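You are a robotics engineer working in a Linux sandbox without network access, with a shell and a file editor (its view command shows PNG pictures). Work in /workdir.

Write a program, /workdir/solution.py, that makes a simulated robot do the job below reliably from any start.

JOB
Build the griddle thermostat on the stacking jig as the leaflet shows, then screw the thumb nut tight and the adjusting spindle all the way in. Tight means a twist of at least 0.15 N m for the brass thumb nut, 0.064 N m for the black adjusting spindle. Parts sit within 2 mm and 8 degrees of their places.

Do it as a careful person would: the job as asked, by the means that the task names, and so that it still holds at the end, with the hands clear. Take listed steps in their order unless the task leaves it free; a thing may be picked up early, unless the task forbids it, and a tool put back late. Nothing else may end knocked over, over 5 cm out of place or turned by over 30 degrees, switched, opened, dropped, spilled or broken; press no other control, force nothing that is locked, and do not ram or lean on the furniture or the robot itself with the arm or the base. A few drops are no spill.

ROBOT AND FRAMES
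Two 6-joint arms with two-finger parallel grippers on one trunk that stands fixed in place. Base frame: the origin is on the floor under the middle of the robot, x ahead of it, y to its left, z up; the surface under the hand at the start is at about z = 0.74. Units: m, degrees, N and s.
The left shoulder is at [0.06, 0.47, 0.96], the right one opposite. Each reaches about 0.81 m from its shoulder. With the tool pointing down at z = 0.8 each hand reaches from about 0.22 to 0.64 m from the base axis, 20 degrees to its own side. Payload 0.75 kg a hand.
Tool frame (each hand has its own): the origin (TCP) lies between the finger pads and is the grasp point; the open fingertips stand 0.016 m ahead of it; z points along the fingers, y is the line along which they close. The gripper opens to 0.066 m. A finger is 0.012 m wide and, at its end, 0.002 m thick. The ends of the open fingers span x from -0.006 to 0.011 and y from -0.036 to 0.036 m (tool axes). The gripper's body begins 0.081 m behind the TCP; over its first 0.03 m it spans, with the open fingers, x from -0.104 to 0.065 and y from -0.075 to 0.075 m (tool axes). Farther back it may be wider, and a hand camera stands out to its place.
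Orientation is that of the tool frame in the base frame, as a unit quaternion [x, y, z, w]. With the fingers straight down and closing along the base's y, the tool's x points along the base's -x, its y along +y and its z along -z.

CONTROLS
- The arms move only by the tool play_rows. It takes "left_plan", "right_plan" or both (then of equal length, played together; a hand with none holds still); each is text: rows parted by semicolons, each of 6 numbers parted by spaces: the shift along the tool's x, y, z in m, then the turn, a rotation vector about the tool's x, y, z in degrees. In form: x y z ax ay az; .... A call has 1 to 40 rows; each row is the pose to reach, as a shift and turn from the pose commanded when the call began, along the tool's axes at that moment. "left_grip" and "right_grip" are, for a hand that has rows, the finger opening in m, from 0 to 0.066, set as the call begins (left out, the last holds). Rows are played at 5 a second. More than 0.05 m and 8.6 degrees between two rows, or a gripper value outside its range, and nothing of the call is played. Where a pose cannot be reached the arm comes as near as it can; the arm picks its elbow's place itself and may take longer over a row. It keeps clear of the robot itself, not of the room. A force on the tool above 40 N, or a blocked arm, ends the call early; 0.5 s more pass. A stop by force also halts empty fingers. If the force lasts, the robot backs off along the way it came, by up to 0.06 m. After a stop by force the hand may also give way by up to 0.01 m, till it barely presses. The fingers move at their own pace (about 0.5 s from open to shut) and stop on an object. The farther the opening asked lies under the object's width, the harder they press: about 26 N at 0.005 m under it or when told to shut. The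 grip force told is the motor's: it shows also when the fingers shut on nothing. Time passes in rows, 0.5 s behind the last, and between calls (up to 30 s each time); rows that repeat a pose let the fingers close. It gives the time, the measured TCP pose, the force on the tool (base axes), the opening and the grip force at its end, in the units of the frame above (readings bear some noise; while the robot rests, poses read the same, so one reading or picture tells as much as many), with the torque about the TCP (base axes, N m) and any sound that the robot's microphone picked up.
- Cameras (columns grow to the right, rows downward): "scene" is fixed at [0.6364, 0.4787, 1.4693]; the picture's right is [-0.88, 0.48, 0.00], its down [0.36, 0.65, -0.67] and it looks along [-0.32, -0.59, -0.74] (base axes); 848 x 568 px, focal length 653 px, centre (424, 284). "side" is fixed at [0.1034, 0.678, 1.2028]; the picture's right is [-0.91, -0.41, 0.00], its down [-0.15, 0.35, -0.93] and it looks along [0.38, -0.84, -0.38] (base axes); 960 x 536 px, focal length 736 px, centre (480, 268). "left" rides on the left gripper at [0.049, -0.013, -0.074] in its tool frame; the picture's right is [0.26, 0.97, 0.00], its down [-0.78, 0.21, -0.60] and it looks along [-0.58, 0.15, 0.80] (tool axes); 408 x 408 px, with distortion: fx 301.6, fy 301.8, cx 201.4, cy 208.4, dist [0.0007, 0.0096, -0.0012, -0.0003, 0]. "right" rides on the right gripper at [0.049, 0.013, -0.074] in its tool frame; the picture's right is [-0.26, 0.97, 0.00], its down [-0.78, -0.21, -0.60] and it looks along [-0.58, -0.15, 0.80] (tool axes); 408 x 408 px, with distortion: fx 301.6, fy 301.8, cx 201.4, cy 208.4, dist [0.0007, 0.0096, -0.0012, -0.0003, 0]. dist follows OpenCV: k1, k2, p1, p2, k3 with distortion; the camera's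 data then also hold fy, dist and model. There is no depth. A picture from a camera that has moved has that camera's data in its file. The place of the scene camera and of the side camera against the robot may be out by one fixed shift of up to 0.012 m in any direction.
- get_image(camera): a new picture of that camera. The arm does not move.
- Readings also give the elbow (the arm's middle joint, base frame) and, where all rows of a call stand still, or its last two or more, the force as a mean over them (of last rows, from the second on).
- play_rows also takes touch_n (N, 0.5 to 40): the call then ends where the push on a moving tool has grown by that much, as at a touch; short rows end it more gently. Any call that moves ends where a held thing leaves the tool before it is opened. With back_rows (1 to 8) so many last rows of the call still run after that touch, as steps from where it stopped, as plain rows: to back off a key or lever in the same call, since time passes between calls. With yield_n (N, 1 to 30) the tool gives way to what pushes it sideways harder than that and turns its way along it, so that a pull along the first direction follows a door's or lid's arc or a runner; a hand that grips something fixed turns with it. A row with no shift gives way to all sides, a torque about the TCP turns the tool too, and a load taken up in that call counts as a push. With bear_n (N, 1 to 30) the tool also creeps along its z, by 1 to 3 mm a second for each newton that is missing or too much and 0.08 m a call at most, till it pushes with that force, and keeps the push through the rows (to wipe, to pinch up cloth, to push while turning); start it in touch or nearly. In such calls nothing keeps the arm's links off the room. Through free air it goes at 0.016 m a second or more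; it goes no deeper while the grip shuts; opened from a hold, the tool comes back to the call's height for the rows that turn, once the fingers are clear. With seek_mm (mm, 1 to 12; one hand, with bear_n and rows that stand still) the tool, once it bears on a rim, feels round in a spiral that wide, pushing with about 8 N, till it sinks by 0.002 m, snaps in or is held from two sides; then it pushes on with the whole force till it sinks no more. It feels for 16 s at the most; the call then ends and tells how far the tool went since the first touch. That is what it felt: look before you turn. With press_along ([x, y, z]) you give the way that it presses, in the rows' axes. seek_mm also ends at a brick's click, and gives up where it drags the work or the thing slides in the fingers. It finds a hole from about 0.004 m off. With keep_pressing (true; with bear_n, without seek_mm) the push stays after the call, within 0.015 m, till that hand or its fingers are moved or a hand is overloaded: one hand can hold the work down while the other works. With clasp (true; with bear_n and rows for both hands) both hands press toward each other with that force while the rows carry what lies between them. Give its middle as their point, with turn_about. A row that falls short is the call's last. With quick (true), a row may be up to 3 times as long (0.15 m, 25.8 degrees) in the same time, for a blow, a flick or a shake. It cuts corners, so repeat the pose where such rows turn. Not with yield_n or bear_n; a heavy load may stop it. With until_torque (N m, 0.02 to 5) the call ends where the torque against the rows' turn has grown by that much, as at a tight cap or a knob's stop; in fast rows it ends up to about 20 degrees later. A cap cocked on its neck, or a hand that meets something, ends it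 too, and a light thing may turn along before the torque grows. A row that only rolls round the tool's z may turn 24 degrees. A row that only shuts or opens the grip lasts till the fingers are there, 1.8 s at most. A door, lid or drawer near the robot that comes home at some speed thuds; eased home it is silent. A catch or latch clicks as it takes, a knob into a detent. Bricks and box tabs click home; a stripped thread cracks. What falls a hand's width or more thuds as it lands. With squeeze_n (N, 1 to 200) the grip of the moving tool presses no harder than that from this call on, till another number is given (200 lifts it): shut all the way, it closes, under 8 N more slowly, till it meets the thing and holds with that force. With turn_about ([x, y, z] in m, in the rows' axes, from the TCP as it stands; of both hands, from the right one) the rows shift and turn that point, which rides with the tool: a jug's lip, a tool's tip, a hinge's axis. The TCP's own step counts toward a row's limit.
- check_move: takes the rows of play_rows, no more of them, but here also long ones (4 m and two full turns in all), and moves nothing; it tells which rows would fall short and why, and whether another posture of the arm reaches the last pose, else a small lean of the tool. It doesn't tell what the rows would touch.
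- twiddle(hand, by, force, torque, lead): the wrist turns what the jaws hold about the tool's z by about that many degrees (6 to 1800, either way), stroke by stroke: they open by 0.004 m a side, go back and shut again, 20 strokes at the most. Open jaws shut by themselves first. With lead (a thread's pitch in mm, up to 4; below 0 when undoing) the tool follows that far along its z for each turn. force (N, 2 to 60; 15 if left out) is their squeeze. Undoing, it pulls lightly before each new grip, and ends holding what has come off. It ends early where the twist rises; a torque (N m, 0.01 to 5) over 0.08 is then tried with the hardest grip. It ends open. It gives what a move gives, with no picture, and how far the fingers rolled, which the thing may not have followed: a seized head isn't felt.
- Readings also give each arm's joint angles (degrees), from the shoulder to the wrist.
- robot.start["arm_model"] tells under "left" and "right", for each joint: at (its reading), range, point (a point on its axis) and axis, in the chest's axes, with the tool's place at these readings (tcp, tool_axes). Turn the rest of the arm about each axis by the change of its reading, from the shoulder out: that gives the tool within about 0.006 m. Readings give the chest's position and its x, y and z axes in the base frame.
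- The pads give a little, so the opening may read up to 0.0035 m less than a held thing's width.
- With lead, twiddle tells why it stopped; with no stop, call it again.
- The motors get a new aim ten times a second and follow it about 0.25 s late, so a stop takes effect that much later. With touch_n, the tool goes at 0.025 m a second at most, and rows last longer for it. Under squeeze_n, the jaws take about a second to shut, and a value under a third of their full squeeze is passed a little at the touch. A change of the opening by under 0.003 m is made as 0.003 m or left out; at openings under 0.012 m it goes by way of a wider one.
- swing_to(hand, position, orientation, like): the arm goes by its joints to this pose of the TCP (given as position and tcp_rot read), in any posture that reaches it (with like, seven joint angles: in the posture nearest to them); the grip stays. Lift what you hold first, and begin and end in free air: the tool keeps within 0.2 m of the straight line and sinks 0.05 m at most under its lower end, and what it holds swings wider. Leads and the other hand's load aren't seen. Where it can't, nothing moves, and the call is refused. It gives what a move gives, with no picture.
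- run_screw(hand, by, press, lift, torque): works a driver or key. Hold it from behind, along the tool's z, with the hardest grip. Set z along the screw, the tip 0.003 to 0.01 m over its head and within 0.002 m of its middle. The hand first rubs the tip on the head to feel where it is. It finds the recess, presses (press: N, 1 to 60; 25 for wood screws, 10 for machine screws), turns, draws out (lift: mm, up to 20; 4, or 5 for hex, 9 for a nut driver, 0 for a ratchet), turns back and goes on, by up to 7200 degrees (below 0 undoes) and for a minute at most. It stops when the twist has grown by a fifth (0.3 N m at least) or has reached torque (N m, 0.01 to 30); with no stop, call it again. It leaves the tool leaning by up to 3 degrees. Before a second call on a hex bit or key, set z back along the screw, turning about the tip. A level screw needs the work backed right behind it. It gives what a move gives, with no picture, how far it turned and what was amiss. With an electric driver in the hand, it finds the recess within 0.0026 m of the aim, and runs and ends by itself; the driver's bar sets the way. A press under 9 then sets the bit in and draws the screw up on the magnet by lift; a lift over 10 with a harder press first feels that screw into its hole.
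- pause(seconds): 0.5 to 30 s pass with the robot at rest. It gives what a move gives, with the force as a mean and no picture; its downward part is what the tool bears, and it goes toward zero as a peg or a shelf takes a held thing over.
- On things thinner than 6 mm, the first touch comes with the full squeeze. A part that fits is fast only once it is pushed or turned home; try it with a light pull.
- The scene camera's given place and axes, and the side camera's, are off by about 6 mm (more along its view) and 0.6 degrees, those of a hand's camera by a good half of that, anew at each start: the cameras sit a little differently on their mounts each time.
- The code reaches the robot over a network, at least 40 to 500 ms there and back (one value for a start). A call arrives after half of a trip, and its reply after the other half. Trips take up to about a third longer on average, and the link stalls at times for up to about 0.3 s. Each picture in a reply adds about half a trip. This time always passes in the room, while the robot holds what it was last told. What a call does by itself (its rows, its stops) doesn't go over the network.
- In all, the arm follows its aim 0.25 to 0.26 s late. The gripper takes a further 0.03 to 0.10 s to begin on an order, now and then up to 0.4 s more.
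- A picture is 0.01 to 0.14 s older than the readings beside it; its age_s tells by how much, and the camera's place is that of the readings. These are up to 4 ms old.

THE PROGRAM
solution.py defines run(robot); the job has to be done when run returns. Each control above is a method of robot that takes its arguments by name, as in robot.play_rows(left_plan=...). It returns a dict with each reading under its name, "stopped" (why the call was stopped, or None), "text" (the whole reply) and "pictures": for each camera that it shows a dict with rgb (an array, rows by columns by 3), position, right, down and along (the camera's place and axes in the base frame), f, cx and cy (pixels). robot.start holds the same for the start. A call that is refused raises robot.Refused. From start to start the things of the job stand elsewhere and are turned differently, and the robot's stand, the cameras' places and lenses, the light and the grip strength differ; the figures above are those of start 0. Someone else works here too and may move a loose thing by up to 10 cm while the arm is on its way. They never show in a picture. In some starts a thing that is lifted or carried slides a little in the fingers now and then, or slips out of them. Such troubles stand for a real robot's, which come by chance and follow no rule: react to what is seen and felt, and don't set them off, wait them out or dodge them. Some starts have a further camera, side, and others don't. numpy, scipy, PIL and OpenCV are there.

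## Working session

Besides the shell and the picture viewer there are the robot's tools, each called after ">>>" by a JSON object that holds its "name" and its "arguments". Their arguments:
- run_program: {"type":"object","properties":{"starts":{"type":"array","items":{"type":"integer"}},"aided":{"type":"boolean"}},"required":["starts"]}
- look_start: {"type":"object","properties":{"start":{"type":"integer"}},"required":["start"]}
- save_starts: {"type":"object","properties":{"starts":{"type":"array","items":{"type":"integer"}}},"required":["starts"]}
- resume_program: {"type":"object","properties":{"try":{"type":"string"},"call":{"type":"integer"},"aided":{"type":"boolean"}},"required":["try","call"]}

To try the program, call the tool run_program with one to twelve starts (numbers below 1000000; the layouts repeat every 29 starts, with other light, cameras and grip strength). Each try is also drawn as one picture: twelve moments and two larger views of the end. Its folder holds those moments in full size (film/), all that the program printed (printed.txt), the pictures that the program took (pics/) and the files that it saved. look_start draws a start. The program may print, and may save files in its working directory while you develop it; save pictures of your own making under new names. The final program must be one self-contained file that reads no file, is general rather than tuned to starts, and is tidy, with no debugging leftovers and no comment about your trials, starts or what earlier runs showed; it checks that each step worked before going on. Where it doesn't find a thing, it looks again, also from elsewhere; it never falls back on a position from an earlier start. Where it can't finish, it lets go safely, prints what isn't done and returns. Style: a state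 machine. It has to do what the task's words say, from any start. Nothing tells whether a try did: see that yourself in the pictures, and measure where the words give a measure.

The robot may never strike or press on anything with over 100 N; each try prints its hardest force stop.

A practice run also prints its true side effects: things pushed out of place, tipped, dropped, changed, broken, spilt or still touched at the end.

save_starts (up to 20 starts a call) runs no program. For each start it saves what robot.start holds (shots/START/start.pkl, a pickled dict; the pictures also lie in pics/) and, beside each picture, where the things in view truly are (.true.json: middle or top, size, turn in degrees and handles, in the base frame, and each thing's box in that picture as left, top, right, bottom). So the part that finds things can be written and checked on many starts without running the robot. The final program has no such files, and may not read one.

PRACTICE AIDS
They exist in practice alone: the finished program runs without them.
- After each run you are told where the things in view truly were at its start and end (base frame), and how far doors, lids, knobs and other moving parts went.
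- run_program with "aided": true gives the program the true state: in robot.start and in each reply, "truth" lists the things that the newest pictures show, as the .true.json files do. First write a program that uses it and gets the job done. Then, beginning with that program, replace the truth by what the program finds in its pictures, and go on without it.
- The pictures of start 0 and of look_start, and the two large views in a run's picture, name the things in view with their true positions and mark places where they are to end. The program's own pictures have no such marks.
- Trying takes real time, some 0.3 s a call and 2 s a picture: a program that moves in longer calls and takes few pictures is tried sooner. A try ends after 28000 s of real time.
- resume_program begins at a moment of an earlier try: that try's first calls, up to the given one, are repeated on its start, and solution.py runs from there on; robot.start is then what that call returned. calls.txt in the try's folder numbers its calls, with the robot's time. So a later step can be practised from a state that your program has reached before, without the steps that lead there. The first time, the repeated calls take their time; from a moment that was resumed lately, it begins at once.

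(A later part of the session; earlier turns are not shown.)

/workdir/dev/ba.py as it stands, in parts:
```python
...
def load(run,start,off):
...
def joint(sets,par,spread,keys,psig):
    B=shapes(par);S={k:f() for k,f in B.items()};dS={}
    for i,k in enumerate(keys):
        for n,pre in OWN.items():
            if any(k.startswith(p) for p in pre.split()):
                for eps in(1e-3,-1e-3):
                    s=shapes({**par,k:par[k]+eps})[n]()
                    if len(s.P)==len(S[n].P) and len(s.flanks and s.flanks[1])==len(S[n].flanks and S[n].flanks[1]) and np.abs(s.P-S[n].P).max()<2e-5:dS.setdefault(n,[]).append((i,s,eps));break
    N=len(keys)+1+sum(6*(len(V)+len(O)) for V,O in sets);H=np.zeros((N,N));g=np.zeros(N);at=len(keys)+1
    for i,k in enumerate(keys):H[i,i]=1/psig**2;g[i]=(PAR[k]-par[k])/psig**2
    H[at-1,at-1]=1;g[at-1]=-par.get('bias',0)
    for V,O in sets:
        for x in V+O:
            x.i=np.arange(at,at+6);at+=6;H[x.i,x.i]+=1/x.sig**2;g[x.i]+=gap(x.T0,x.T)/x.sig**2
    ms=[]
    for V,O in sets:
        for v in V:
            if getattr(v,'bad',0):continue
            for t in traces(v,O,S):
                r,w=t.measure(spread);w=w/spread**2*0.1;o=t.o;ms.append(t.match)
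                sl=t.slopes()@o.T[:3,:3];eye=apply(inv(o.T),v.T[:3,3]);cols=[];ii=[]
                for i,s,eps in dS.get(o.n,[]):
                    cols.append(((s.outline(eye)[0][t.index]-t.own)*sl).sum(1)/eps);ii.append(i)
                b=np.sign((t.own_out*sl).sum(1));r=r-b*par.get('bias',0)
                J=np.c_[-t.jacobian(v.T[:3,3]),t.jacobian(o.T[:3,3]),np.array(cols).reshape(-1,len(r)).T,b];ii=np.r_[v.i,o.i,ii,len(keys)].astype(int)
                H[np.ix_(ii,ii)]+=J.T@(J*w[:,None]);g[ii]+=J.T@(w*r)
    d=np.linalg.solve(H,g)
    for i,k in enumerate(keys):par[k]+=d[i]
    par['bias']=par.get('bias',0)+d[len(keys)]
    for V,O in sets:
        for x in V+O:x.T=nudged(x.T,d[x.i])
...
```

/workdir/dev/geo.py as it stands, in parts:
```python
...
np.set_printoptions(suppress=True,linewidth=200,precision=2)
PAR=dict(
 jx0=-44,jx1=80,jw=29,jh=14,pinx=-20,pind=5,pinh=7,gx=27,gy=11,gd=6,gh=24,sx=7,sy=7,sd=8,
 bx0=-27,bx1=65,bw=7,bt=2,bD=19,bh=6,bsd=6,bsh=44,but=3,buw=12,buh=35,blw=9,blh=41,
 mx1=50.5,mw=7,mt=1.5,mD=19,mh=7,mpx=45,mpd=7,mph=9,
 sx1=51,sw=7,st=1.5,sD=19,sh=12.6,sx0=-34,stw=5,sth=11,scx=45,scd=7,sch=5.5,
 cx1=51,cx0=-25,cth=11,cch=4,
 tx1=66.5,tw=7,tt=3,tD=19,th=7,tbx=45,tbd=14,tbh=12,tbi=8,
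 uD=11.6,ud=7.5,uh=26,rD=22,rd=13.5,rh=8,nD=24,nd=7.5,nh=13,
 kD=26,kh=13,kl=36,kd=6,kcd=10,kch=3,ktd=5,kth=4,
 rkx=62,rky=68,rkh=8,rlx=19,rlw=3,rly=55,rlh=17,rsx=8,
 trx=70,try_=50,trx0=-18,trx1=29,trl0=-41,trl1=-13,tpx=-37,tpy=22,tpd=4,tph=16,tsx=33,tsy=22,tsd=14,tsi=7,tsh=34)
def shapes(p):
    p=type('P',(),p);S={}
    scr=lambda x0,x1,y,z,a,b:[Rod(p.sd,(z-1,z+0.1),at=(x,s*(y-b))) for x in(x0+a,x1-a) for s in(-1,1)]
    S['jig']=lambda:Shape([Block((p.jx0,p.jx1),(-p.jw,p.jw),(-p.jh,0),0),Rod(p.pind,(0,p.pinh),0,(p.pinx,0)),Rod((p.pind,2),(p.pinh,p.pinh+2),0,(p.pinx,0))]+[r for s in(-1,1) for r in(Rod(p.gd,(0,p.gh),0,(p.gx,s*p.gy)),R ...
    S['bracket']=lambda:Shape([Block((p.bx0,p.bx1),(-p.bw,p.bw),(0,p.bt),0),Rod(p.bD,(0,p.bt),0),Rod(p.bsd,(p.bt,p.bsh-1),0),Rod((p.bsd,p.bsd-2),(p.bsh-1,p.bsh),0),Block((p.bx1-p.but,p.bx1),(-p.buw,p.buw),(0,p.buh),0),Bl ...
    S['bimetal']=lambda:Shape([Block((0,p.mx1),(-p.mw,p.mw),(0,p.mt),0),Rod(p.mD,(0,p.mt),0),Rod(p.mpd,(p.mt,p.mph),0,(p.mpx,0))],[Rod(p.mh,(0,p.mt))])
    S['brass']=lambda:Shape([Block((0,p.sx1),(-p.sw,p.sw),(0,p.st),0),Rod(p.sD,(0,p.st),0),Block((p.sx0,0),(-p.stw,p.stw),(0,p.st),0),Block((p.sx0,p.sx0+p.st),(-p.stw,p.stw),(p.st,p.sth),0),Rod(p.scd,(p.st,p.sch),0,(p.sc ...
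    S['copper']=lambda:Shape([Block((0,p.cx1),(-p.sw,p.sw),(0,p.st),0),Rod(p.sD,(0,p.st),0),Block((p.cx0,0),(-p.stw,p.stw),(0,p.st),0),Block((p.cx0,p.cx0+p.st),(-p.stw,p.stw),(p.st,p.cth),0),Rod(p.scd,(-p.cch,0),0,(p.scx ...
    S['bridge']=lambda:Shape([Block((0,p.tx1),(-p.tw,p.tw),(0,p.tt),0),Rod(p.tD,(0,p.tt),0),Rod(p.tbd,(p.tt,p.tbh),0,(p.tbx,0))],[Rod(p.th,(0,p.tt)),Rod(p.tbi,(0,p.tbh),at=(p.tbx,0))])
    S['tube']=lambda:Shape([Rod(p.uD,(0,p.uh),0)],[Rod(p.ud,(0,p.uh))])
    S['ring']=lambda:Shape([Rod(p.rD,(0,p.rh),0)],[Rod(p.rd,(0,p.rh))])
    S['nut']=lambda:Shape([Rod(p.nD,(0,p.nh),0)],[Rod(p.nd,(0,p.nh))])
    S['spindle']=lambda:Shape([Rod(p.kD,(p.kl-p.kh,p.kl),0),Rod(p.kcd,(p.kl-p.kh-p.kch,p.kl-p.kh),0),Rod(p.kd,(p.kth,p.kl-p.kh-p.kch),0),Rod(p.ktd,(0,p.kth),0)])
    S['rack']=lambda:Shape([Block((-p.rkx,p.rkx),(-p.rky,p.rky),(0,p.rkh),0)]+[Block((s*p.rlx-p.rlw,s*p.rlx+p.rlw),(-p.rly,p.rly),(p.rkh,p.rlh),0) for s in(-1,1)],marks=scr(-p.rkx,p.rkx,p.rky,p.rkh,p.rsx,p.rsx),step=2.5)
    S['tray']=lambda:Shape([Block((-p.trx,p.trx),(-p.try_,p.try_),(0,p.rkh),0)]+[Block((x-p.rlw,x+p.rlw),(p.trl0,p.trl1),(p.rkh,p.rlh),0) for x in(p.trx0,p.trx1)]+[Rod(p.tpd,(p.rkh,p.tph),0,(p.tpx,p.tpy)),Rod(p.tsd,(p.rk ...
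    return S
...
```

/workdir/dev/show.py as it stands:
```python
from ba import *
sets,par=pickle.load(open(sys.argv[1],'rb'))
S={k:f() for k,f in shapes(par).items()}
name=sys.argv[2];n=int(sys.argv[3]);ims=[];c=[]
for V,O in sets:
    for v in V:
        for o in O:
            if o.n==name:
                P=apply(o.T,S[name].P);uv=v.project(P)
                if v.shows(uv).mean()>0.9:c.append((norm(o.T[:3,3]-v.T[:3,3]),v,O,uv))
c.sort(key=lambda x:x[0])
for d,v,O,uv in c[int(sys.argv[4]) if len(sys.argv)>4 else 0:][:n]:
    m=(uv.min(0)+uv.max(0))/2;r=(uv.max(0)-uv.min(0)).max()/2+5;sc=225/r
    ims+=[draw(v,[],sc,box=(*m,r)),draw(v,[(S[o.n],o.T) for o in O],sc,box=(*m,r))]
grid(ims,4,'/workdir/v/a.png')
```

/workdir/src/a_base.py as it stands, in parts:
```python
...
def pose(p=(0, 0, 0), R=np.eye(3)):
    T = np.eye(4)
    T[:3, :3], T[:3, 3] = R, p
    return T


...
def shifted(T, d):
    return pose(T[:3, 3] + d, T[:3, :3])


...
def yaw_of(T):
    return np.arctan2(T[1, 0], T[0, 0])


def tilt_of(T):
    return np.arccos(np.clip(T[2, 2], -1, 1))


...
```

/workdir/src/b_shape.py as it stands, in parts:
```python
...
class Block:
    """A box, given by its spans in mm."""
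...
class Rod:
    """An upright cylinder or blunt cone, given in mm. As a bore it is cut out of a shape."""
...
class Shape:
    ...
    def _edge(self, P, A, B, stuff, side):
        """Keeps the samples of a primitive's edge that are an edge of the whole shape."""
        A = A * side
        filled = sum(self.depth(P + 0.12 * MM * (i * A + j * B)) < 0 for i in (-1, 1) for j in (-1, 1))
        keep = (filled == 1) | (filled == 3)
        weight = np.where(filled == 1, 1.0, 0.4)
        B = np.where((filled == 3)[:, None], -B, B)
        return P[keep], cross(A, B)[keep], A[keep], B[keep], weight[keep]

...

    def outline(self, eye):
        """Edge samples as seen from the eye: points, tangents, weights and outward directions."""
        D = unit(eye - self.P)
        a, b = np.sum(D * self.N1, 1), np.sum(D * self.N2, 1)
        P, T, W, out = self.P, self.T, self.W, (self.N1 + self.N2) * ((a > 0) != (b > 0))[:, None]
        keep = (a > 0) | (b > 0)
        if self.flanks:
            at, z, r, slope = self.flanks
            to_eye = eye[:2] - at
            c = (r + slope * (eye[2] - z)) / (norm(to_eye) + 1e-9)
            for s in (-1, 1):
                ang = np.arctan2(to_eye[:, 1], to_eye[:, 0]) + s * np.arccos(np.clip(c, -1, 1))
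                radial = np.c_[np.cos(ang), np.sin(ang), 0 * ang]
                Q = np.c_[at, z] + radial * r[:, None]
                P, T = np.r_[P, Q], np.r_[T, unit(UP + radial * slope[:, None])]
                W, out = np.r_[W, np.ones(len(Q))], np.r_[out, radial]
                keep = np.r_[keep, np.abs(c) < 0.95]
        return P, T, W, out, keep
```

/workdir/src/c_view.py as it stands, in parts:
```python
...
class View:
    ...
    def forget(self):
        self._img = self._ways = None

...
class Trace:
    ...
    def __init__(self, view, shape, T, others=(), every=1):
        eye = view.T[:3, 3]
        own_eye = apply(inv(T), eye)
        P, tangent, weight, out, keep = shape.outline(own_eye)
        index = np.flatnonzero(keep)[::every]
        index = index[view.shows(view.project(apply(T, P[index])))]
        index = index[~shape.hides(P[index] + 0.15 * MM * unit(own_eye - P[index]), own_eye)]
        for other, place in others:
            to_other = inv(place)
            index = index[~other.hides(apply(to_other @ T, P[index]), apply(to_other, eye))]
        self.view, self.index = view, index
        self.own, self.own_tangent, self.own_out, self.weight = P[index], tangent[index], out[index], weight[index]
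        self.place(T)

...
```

View /workdir/v/a.png

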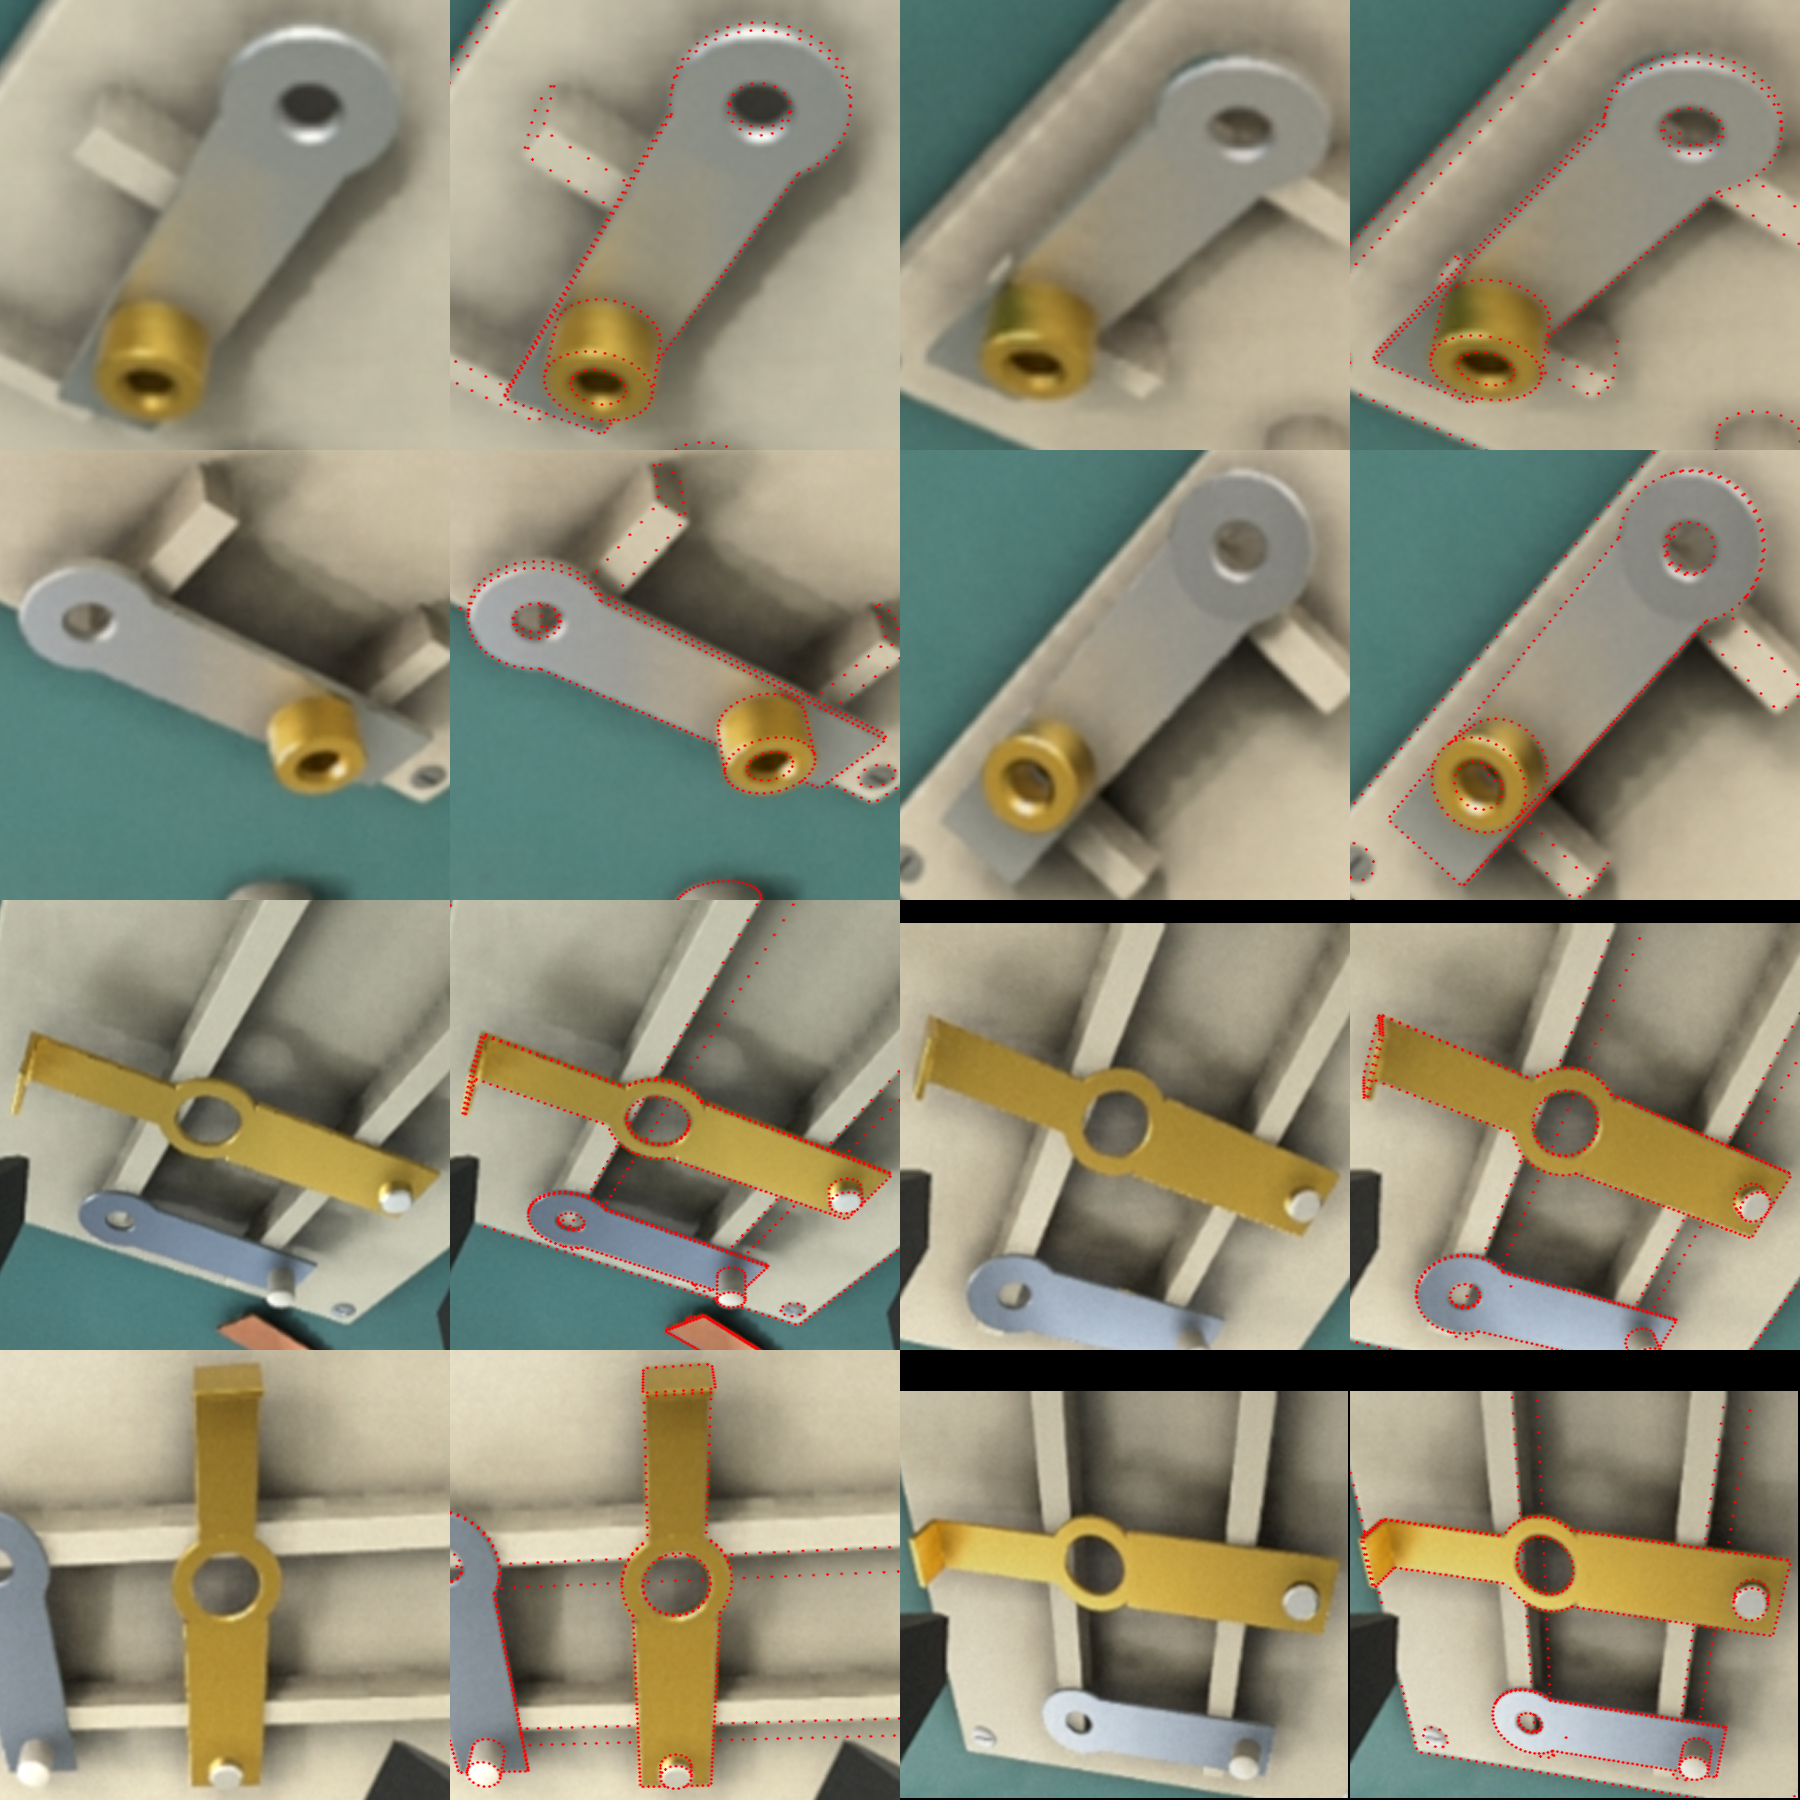

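View /workdir/v/b.png

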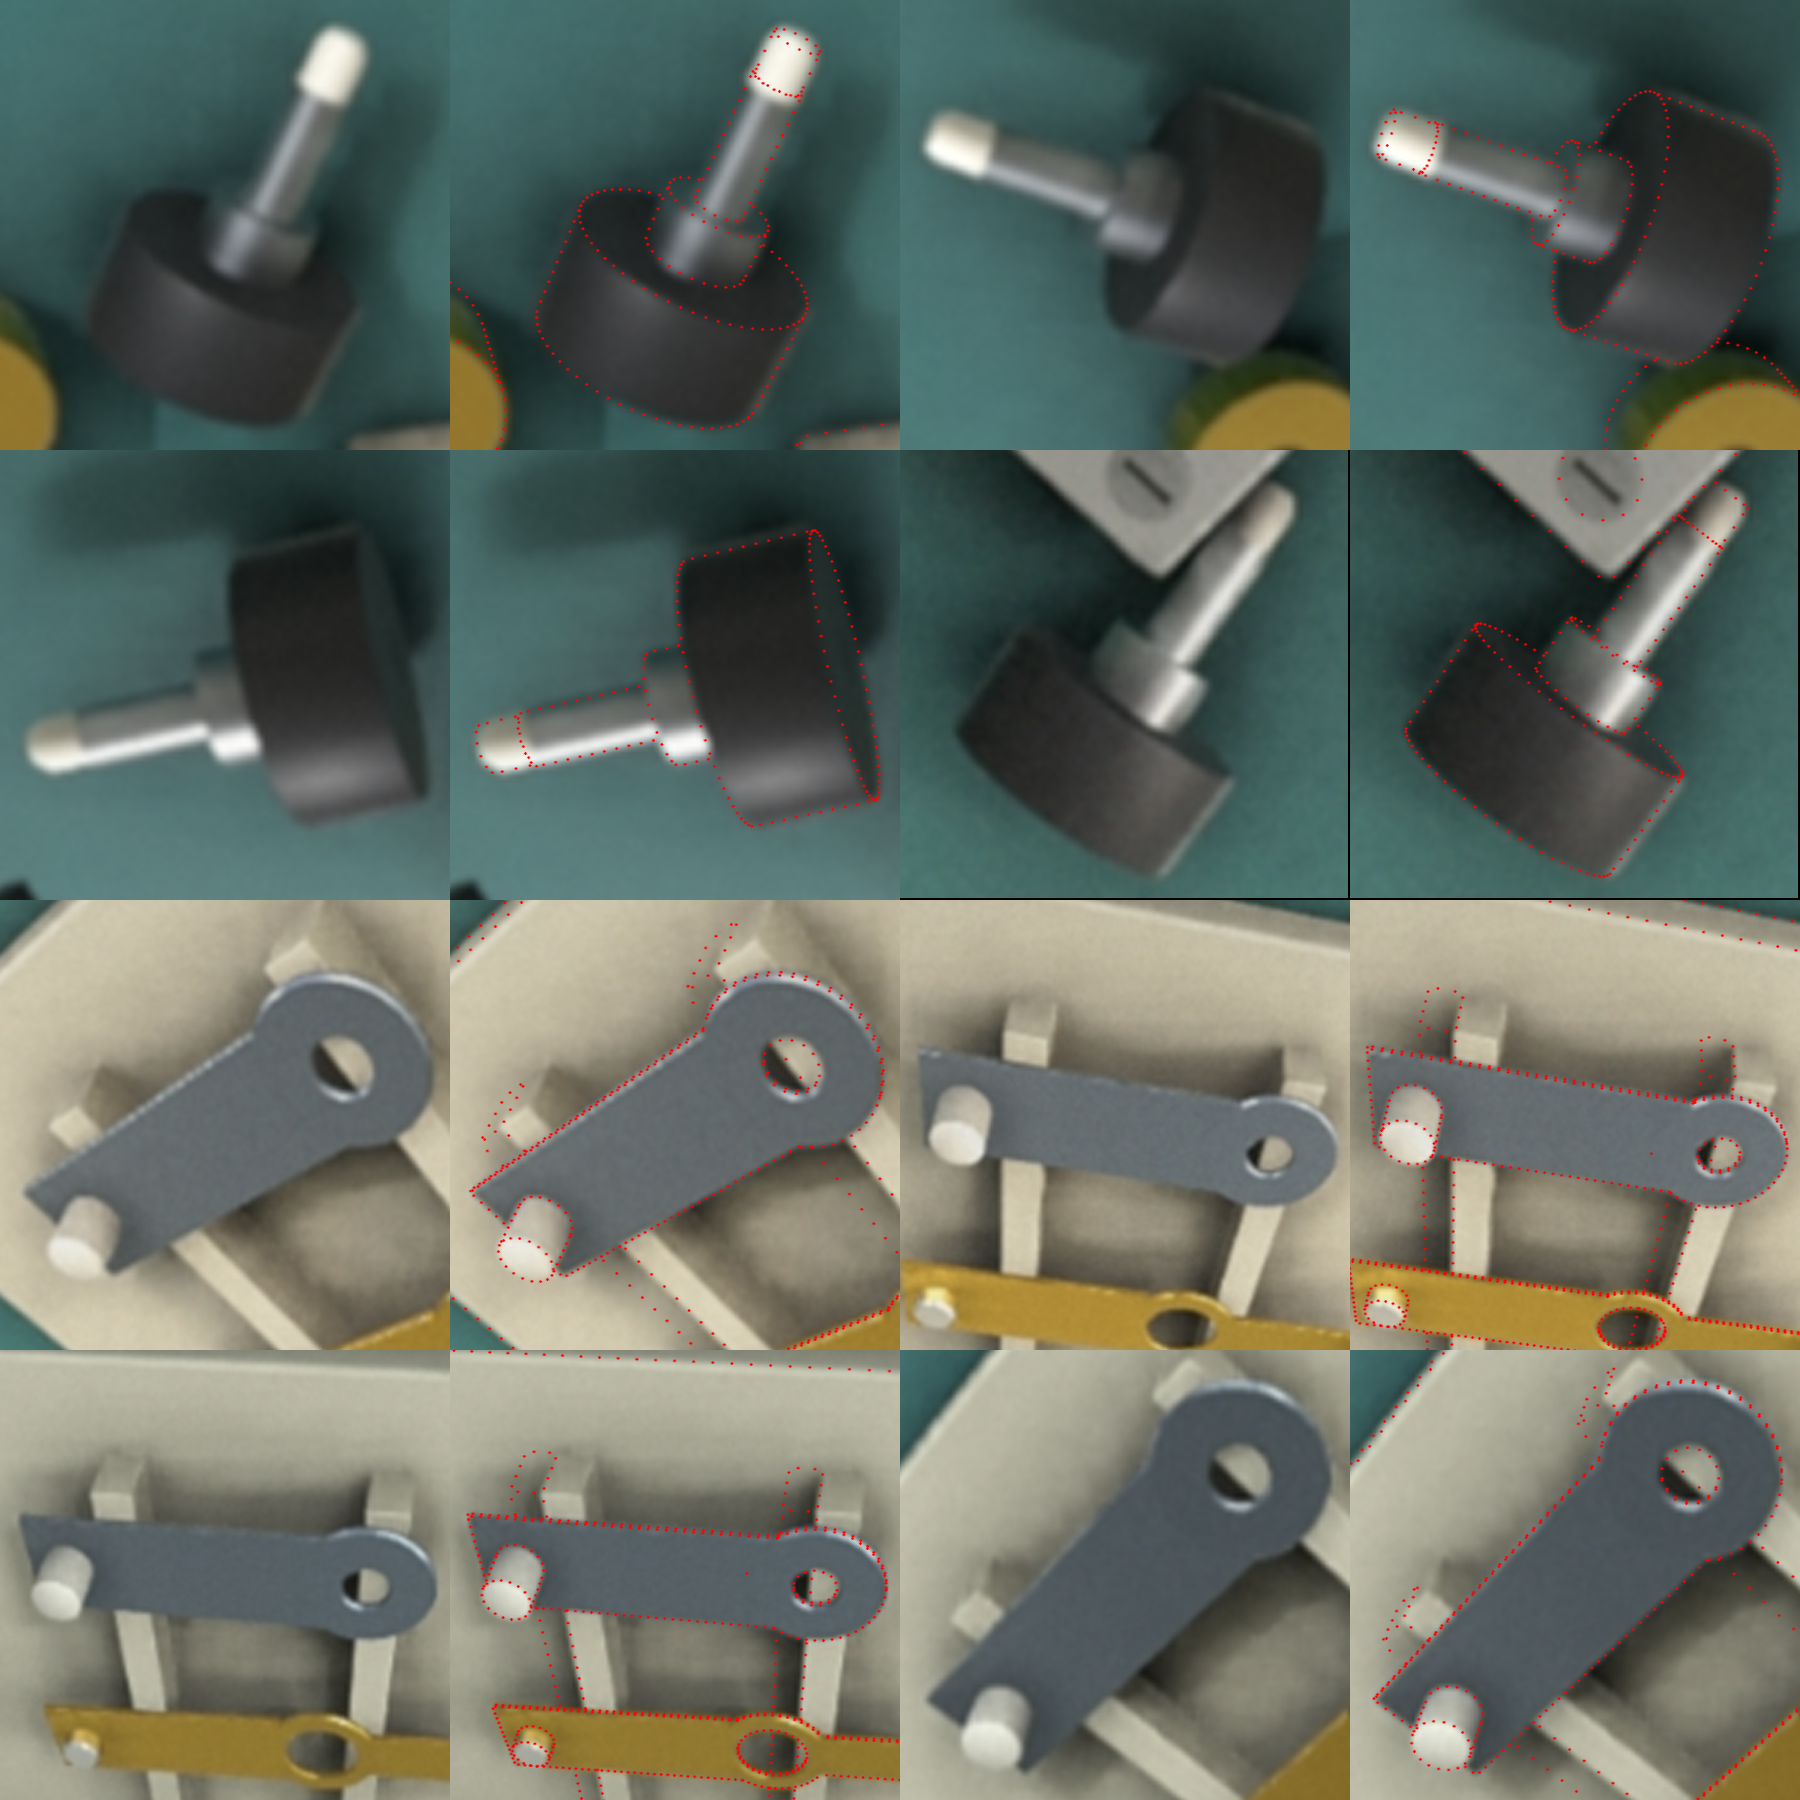

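```bash
cd /workdir/dev && python - <<'EOF'
s=open('geo.py').read()
a=s.index('PAR=dict(');b=s.index('def shapes')
s=s[:a]+'''PAR=dict(
 jx0=-44,jx1=80,jw=29,jh=14,pinx=-20,pind=5,pinh=5.5,gx=28,gy=11.6,gd=6,gh=22,sx=7,sy=7,sd=7.4,
 bx0=-28,bx1=64,bw=8,bt=2,bD=20,bh=5.6,bsd=5.8,bsh=44,but=2.4,buw=12,buh=30,blw=8.8,blh=35,
 mx1=50,mw=8,mt=1.2,mD=20,mh=6.5,mpx=44,mpd=7,mph=9,
 sx1=50,sw=8,st=1.0,sD=20,sh=12.4,sx0=-35,stw=5,sth=11,scx=44,scd=7,sch=5,
 cx1=50,cx0=-26,cth=11,cch=4,
 tx1=66,tw=8,tt=2,tD=20,th=6.6,tbx=44,tbd=14.6,tbh=12,tbi=7.5,
 uD=11.8,ud=6.6,uh=26,rD=22,rd=12.4,rh=8,nD=23.6,nd=6.8,nh=13,
 kD=25,kh=12,kl=36,kd=5,kcd=11,kch=6,ktd=4.8,kth=4.5,
 rkx=62,rky=68,rkh=8,rlx=-24,rlx2=14,rlw=2.5,rly=54,rlh=17,rsx=7,
 trx=70,try_=50,trx0=-18,trx1=28,trl0=-40,trl1=-12,tpx=-38,tpy=22,tpd=5,tph=16,tsx=32,tsy=22,tsd=14,tsi=7,tsh=30)
'''+s[b:]
s=s.replace("[Block((s*p.rlx-p.rlw,s*p.rlx+p.rlw),(-p.rly,p.rly),(p.rkh,p.rlh),0) for s in(-1,1)]","[Block((x-p.rlw,x+p.rlw),(-p.rly,p.rly),(p.rkh,p.rlh),0) for x in(p.rlx,p.rlx2)]")
s=s.replace("Rod((p.bsd,p.bsd-2),(p.bsh-1,p.bsh),0)","Rod((p.bsd,p.bsd-1.5),(p.bsh-1,p.bsh),0)")
open('geo.py','w').write(s)
s=open('../src/b_shape.py').read()
s=s.replace('''    def outline(self, eye):
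        """Edge samples as seen from the eye: points, tangents, weights and outward directions."""''','''    def outline(self, eye, up):
        """Edge samples as seen from the eye: points, tangents, weights and outward directions."""''')
s=s.replace('''        P, T, W, out = self.P, self.T, self.W, (self.N1 + self.N2) * ((a > 0) != (b > 0))[:, None]
''','''        P, T, out = self.P, self.T, (self.N1 + self.N2) * ((a > 0) != (b > 0))[:, None]
        W = self.W * np.where(np.minimum(self.N1 @ up, self.N2 @ up) < -0.8, 0.12, 1)
''')
s=s.replace("np.where(filled == 1, 1.0, 0.4)","np.where(filled == 1, 1.0, 0.25)")
open('../src/b_shape.py','w').write(s)
s=open('../src/c_view.py').read()
s=s.replace("shape.outline(own_eye)","shape.outline(own_eye, T[2, :3])")
open('../src/c_view.py','w').write(s)
s=open('ba.py').read()
s=s.replace("s.outline(eye)","s.outline(eye,UP)").replace("H[i,i]=1/psig**2;g[i]=(PAR[k]-par[k])/psig**2","ps=0.05 if k in('rh','uh','nh','rkh','jh','rlh') else psig;H[i,i]=1/ps**2;g[i]=(PAR[k]-par[k])/ps**2")
open('ba.py','w').write(s)
EOF
cat > ba3.py <<'EOF'
from ba import *
sets,par=pickle.load(open('ba2.pkl','rb'))
par=dict(PAR);S={k:f() for k,f in shapes(par).items()}
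for V,O in sets:
    for v in V:v.T=shifted(v.T,[0,0,0.0008]);v.T0=shifted(v.T0,[0,0,0.0008])
    for o in O:
        if o.n=='jig':o.T[2,3]=0.754;o.T[1,3]+=0.0005;o.sig[2]=0.1*MM
        if o.n=='bracket':o.T=o.T@pose([-0.0005,0,0])
        if o.n in('bimetal','brass','bridge'):o.T[2,3]=0.757;o.sig[2]=0.1*MM
        if o.n=='spindle':o.T[2,3]+=0.0004
        if o.n in('bracket','copper','spindle'):o.T0=o.T.copy();o.sig[:2]=2*MM
keys=[k for k in PAR]
for sp in(2,1.5,1.5,1.2,1,1,0.8,0.8,0.7,0.7,0.7):
    m,sd=joint(sets,par,sp,keys if sp<1.3 else [],1.0);print(sp,m,par['bias'])
for V,O in sets:
    for v in V:v.forget()
pickle.dump((sets,par),open('ba3.pkl','wb'))
print('  '.join('%s=%.2f(%.2f)'%(k,par[k],s) for k,s in zip(keys,sd)))
for V,O in sets:
    for o in O:print(o.n,o.T[:3,3]*1000,'yaw %.1f tilt %.1f'%(yaw_of(o.T)/DEG,tilt_of(o.T)/DEG),gap(o.T,o.T0)[:3]*1000)
EOF
time python ba3.py; for n in bracket jig ring tube nut copper; do python show.py ba3.pkl $n 2; cp ../v/a.png ../v/s_$n.png; done; python -c "
import cv2,numpy as np
a=[cv2.imread('../v/s_%s.png'%n) for n in('bracket','jig','ring','tube','nut','copper')]
w=min(x.shape[1] for x in a)
cv2.imwrite('../v/a.png',cv2.resize(np.vstack([x[:,:w] for x in a]),None,fx=0.75,fy=0.75,interpolation=cv2.INTER_AREA))"
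```

```text
2 0.8154540139379061 -0.1177288151613584
1.5 0.7823562990535424 -0.08695228868778662
1.5 0.7845047372808106 -0.08897643386409873
1.2 0.7515418478200803 -0.21412806552781175
1 0.7310032069093788 -0.1804102662857684
1 0.7357140523003571 -0.17727018190386812
0.8 0.6972089183215759 -0.14256265466485937
0.8 0.702404045278642 -0.13914329086149615
0.7 0.6769984473048525 -0.11459547644409797
0.7 0.6788888597387542 -0.11141505322040295
0.7 0.6792816505785352 -0.10949158011476492
jx0=-45.75(0.17)  jx1=78.09(0.17)  jw=29.00(0.03)  jh=13.97(0.05)  pinx=-21.91(0.12)  pind=5.11(0.19)  pinh=5.65(0.23)  gx=26.26(0.17)  gy=11.62(0.05)  gd=5.98(0.08)  gh=22.46(0.13)  sx=6.86(0.07)  sy=6.99(0.06)  sd=7.45(0.06)  bx0=-30.02(0.09)  bx1=62.18(0.08)  bw=8.15(0.03)  bt=2.58(0.09)  bD=20.26(0.13)  bh=5.46(0.15)  bsd=6.04(0.07)  bsh=43.94(0.17)  but=2.58(0.06)  buw=11.98(0.04)  buh=30.27(0.13)  blw=8.68(0.09)  blh=35.04(0.14)  mx1=50.16(0.12)  mw=8.14(0.04)  mt=1.18(0.10)  mD=20.00(0.12)  mh=6.37(0.17)  mpx=44.03(0.11)  mpd=7.26(0.09)  mph=8.84(0.15)  sx1=50.35(0.11)  sw=8.21(0.03)  st=0.89(0.06)  sD=20.06(0.08)  sh=12.38(0.07)  sx0=-35.08(0.11)  stw=5.06(0.03)  sth=10.80(0.17)  scx=44.11(0.12)  scd=7.04(0.12)  sch=4.68(0.15)  cx1=50.19(0.11)  cx0=-26.21(0.09)  cth=10.57(0.19)  cch=3.76(0.89)  tx1=66.17(0.13)  tw=8.17(0.04)  tt=2.35(0.10)  tD=19.94(0.12)  th=6.72(0.16)  tbx=44.28(0.10)  tbd=14.65(0.09)  tbh=11.60(0.12)  tbi=8.23(0.17)  uD=11.92(0.07)  ud=6.42(0.15)  uh=25.97(0.05)  rD=22.11(0.05)  rd=12.23(0.08)  rh=7.95(0.04)  nD=23.54(0.09)  nd=6.91(0.19)  nh=13.03(0.05)  kD=24.93(0.10)  kh=12.15(0.08)  kl=36.15(0.15)  kd=5.33(0.14)  kcd=10.89(0.16)  kch=5.96(0.11)  ktd=4.80(0.17)  kth=4.93(0.18)  rkx=62.02(0.06)  rky=68.06(0.06)  rkh=7.90(0.04)  rlx=-23.97(0.06)  rlx2=14.11(0.06)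  rlw=3.07(0.03)  rly=54.06(0.08)  rlh=17.00(0.04)  rsx=6.93(0.05)  trx=70.08(0.07)  try_=50.09(0.05)  trx0=-17.99(0.11)  trx1=28.08(0.09)  trl0=-39.96(0.13)  trl1=-11.96(0.11)  tpx=-37.83(0.17)  tpy=22.14(0.14)  tpd=5.38(0.20)  tph=16.07(0.31)  tsx=32.02(0.09)  tsy=22.14(0.09)  tsd=14.04(0.11)  tsi=6.93(0.20)  tsh=29.85(0.12)
bracket [ 344.55 -105.16  740.01] yaw -13.7 tilt 0.1 [ 2.16 -0.42  0.01]
bimetal [429.85 197.59 757.04] yaw -90.0 tilt 0.0 [-0.15  0.08  0.04]
tube [394.67 -12.32 740.  ] yaw -175.0 tilt 0.1 [-0.33  0.68 -0.  ]
ring [ 549.   -109.97  740.  ] yaw 30.0 tilt 0.0 [-0.01  0.02 -0.  ]
brass [471.99 191.79 757.09] yaw -90.0 tilt 0.1 [-0.01 -0.71  0.09]
ring [ 365.96 -158.85  740.  ] yaw 169.0 tilt 0.0 [-0.03  0.15 -0.  ]
copper [320.97  31.44 742.27] yaw 100.1 tilt 3.5 [0.06 0.17 0.46]
ring [ 384.26 -308.89  740.  ] yaw -8.0 tilt 0.0 [ 0.25  0.11 -0.  ]
bridge [ 455.25 -206.45  757.05] yaw -88.2 tilt 0.0 [0.24 0.06 0.05]
nut [ 587.17 -242.12  740.  ] yaw -34.0 tilt 0.0 [ 0.17 -0.12 -0.  ]
jig [492.04  -8.6  754.02] yaw -90.0 tilt 0.0 [ 5.04 -4.6   0.02]
rack [471.87 175.74 740.  ] yaw -90.0 tilt 0.0 [ 0.87  0.74 -0.  ]
tray [ 491.98 -229.92  740.  ] yaw -90.0 tilt 0.0 [ 3.98 -3.92  0.  ]
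spindle [511.46  41.36 742.22] yaw 6.8 tilt 67.0 [0.19 0.32 0.3 ]
bracket [ 569.68 -116.5   740.  ] yaw 94.6 tilt 0.1 [-0.22  2.38 -0.  ]
bimetal [429.84 147.46 757.04] yaw -90.1 tilt 0.0 [-0.16 -0.05  0.04]
tube [ 453.83 -380.94  740.  ] yaw 21.0 tilt 0.0 [-0.17  0.06 -0.  ]
ring [363.51  -9.86 740.  ] yaw -166.0 tilt 0.0 [-0.48  0.14  0.  ]
brass [467.82 142.35 757.13] yaw -86.7 tilt 0.0 [ 0.26 -0.14  0.13]
ring [417.1  -61.41 740.  ] yaw 135.0 tilt 0.0 [0.11 0.58 0.  ]
copper [362.24  48.48 742.09] yaw 65.7 tilt 3.3 [0.08 0.32 0.29]
ring [ 326.62 -100.56  740.  ] yaw 176.0 tilt 0.0 [-0.37  0.43 -0.  ]
bridge [ 468.37 -239.01  757.  ] yaw -79.7 tilt 0.0 [ 0.32 -0.09  0.  ]
nut [ 392.27 -190.12  740.01] yaw 60.0 tilt 0.0 [ 0.27 -0.12  0.01]
jig [491.81 -58.5  754.01] yaw -89.9 tilt 0.0 [ 4.81 -4.5   0.01]
rack [471.8  125.6  739.99] yaw -90.0 tilt 0.0 [ 0.8   0.6  -0.01]
tray [ 491.99 -279.8   740.  ] yaw -90.0 tilt 0.0 [ 3.99 -3.8   0.  ]
spindle [ 433.15 -152.23  752.77] yaw 66.7 tilt 90.2 [0.08 0.2  0.26]
real	0m42.495s
user	0m42.155s
sys	0m0.619s
```

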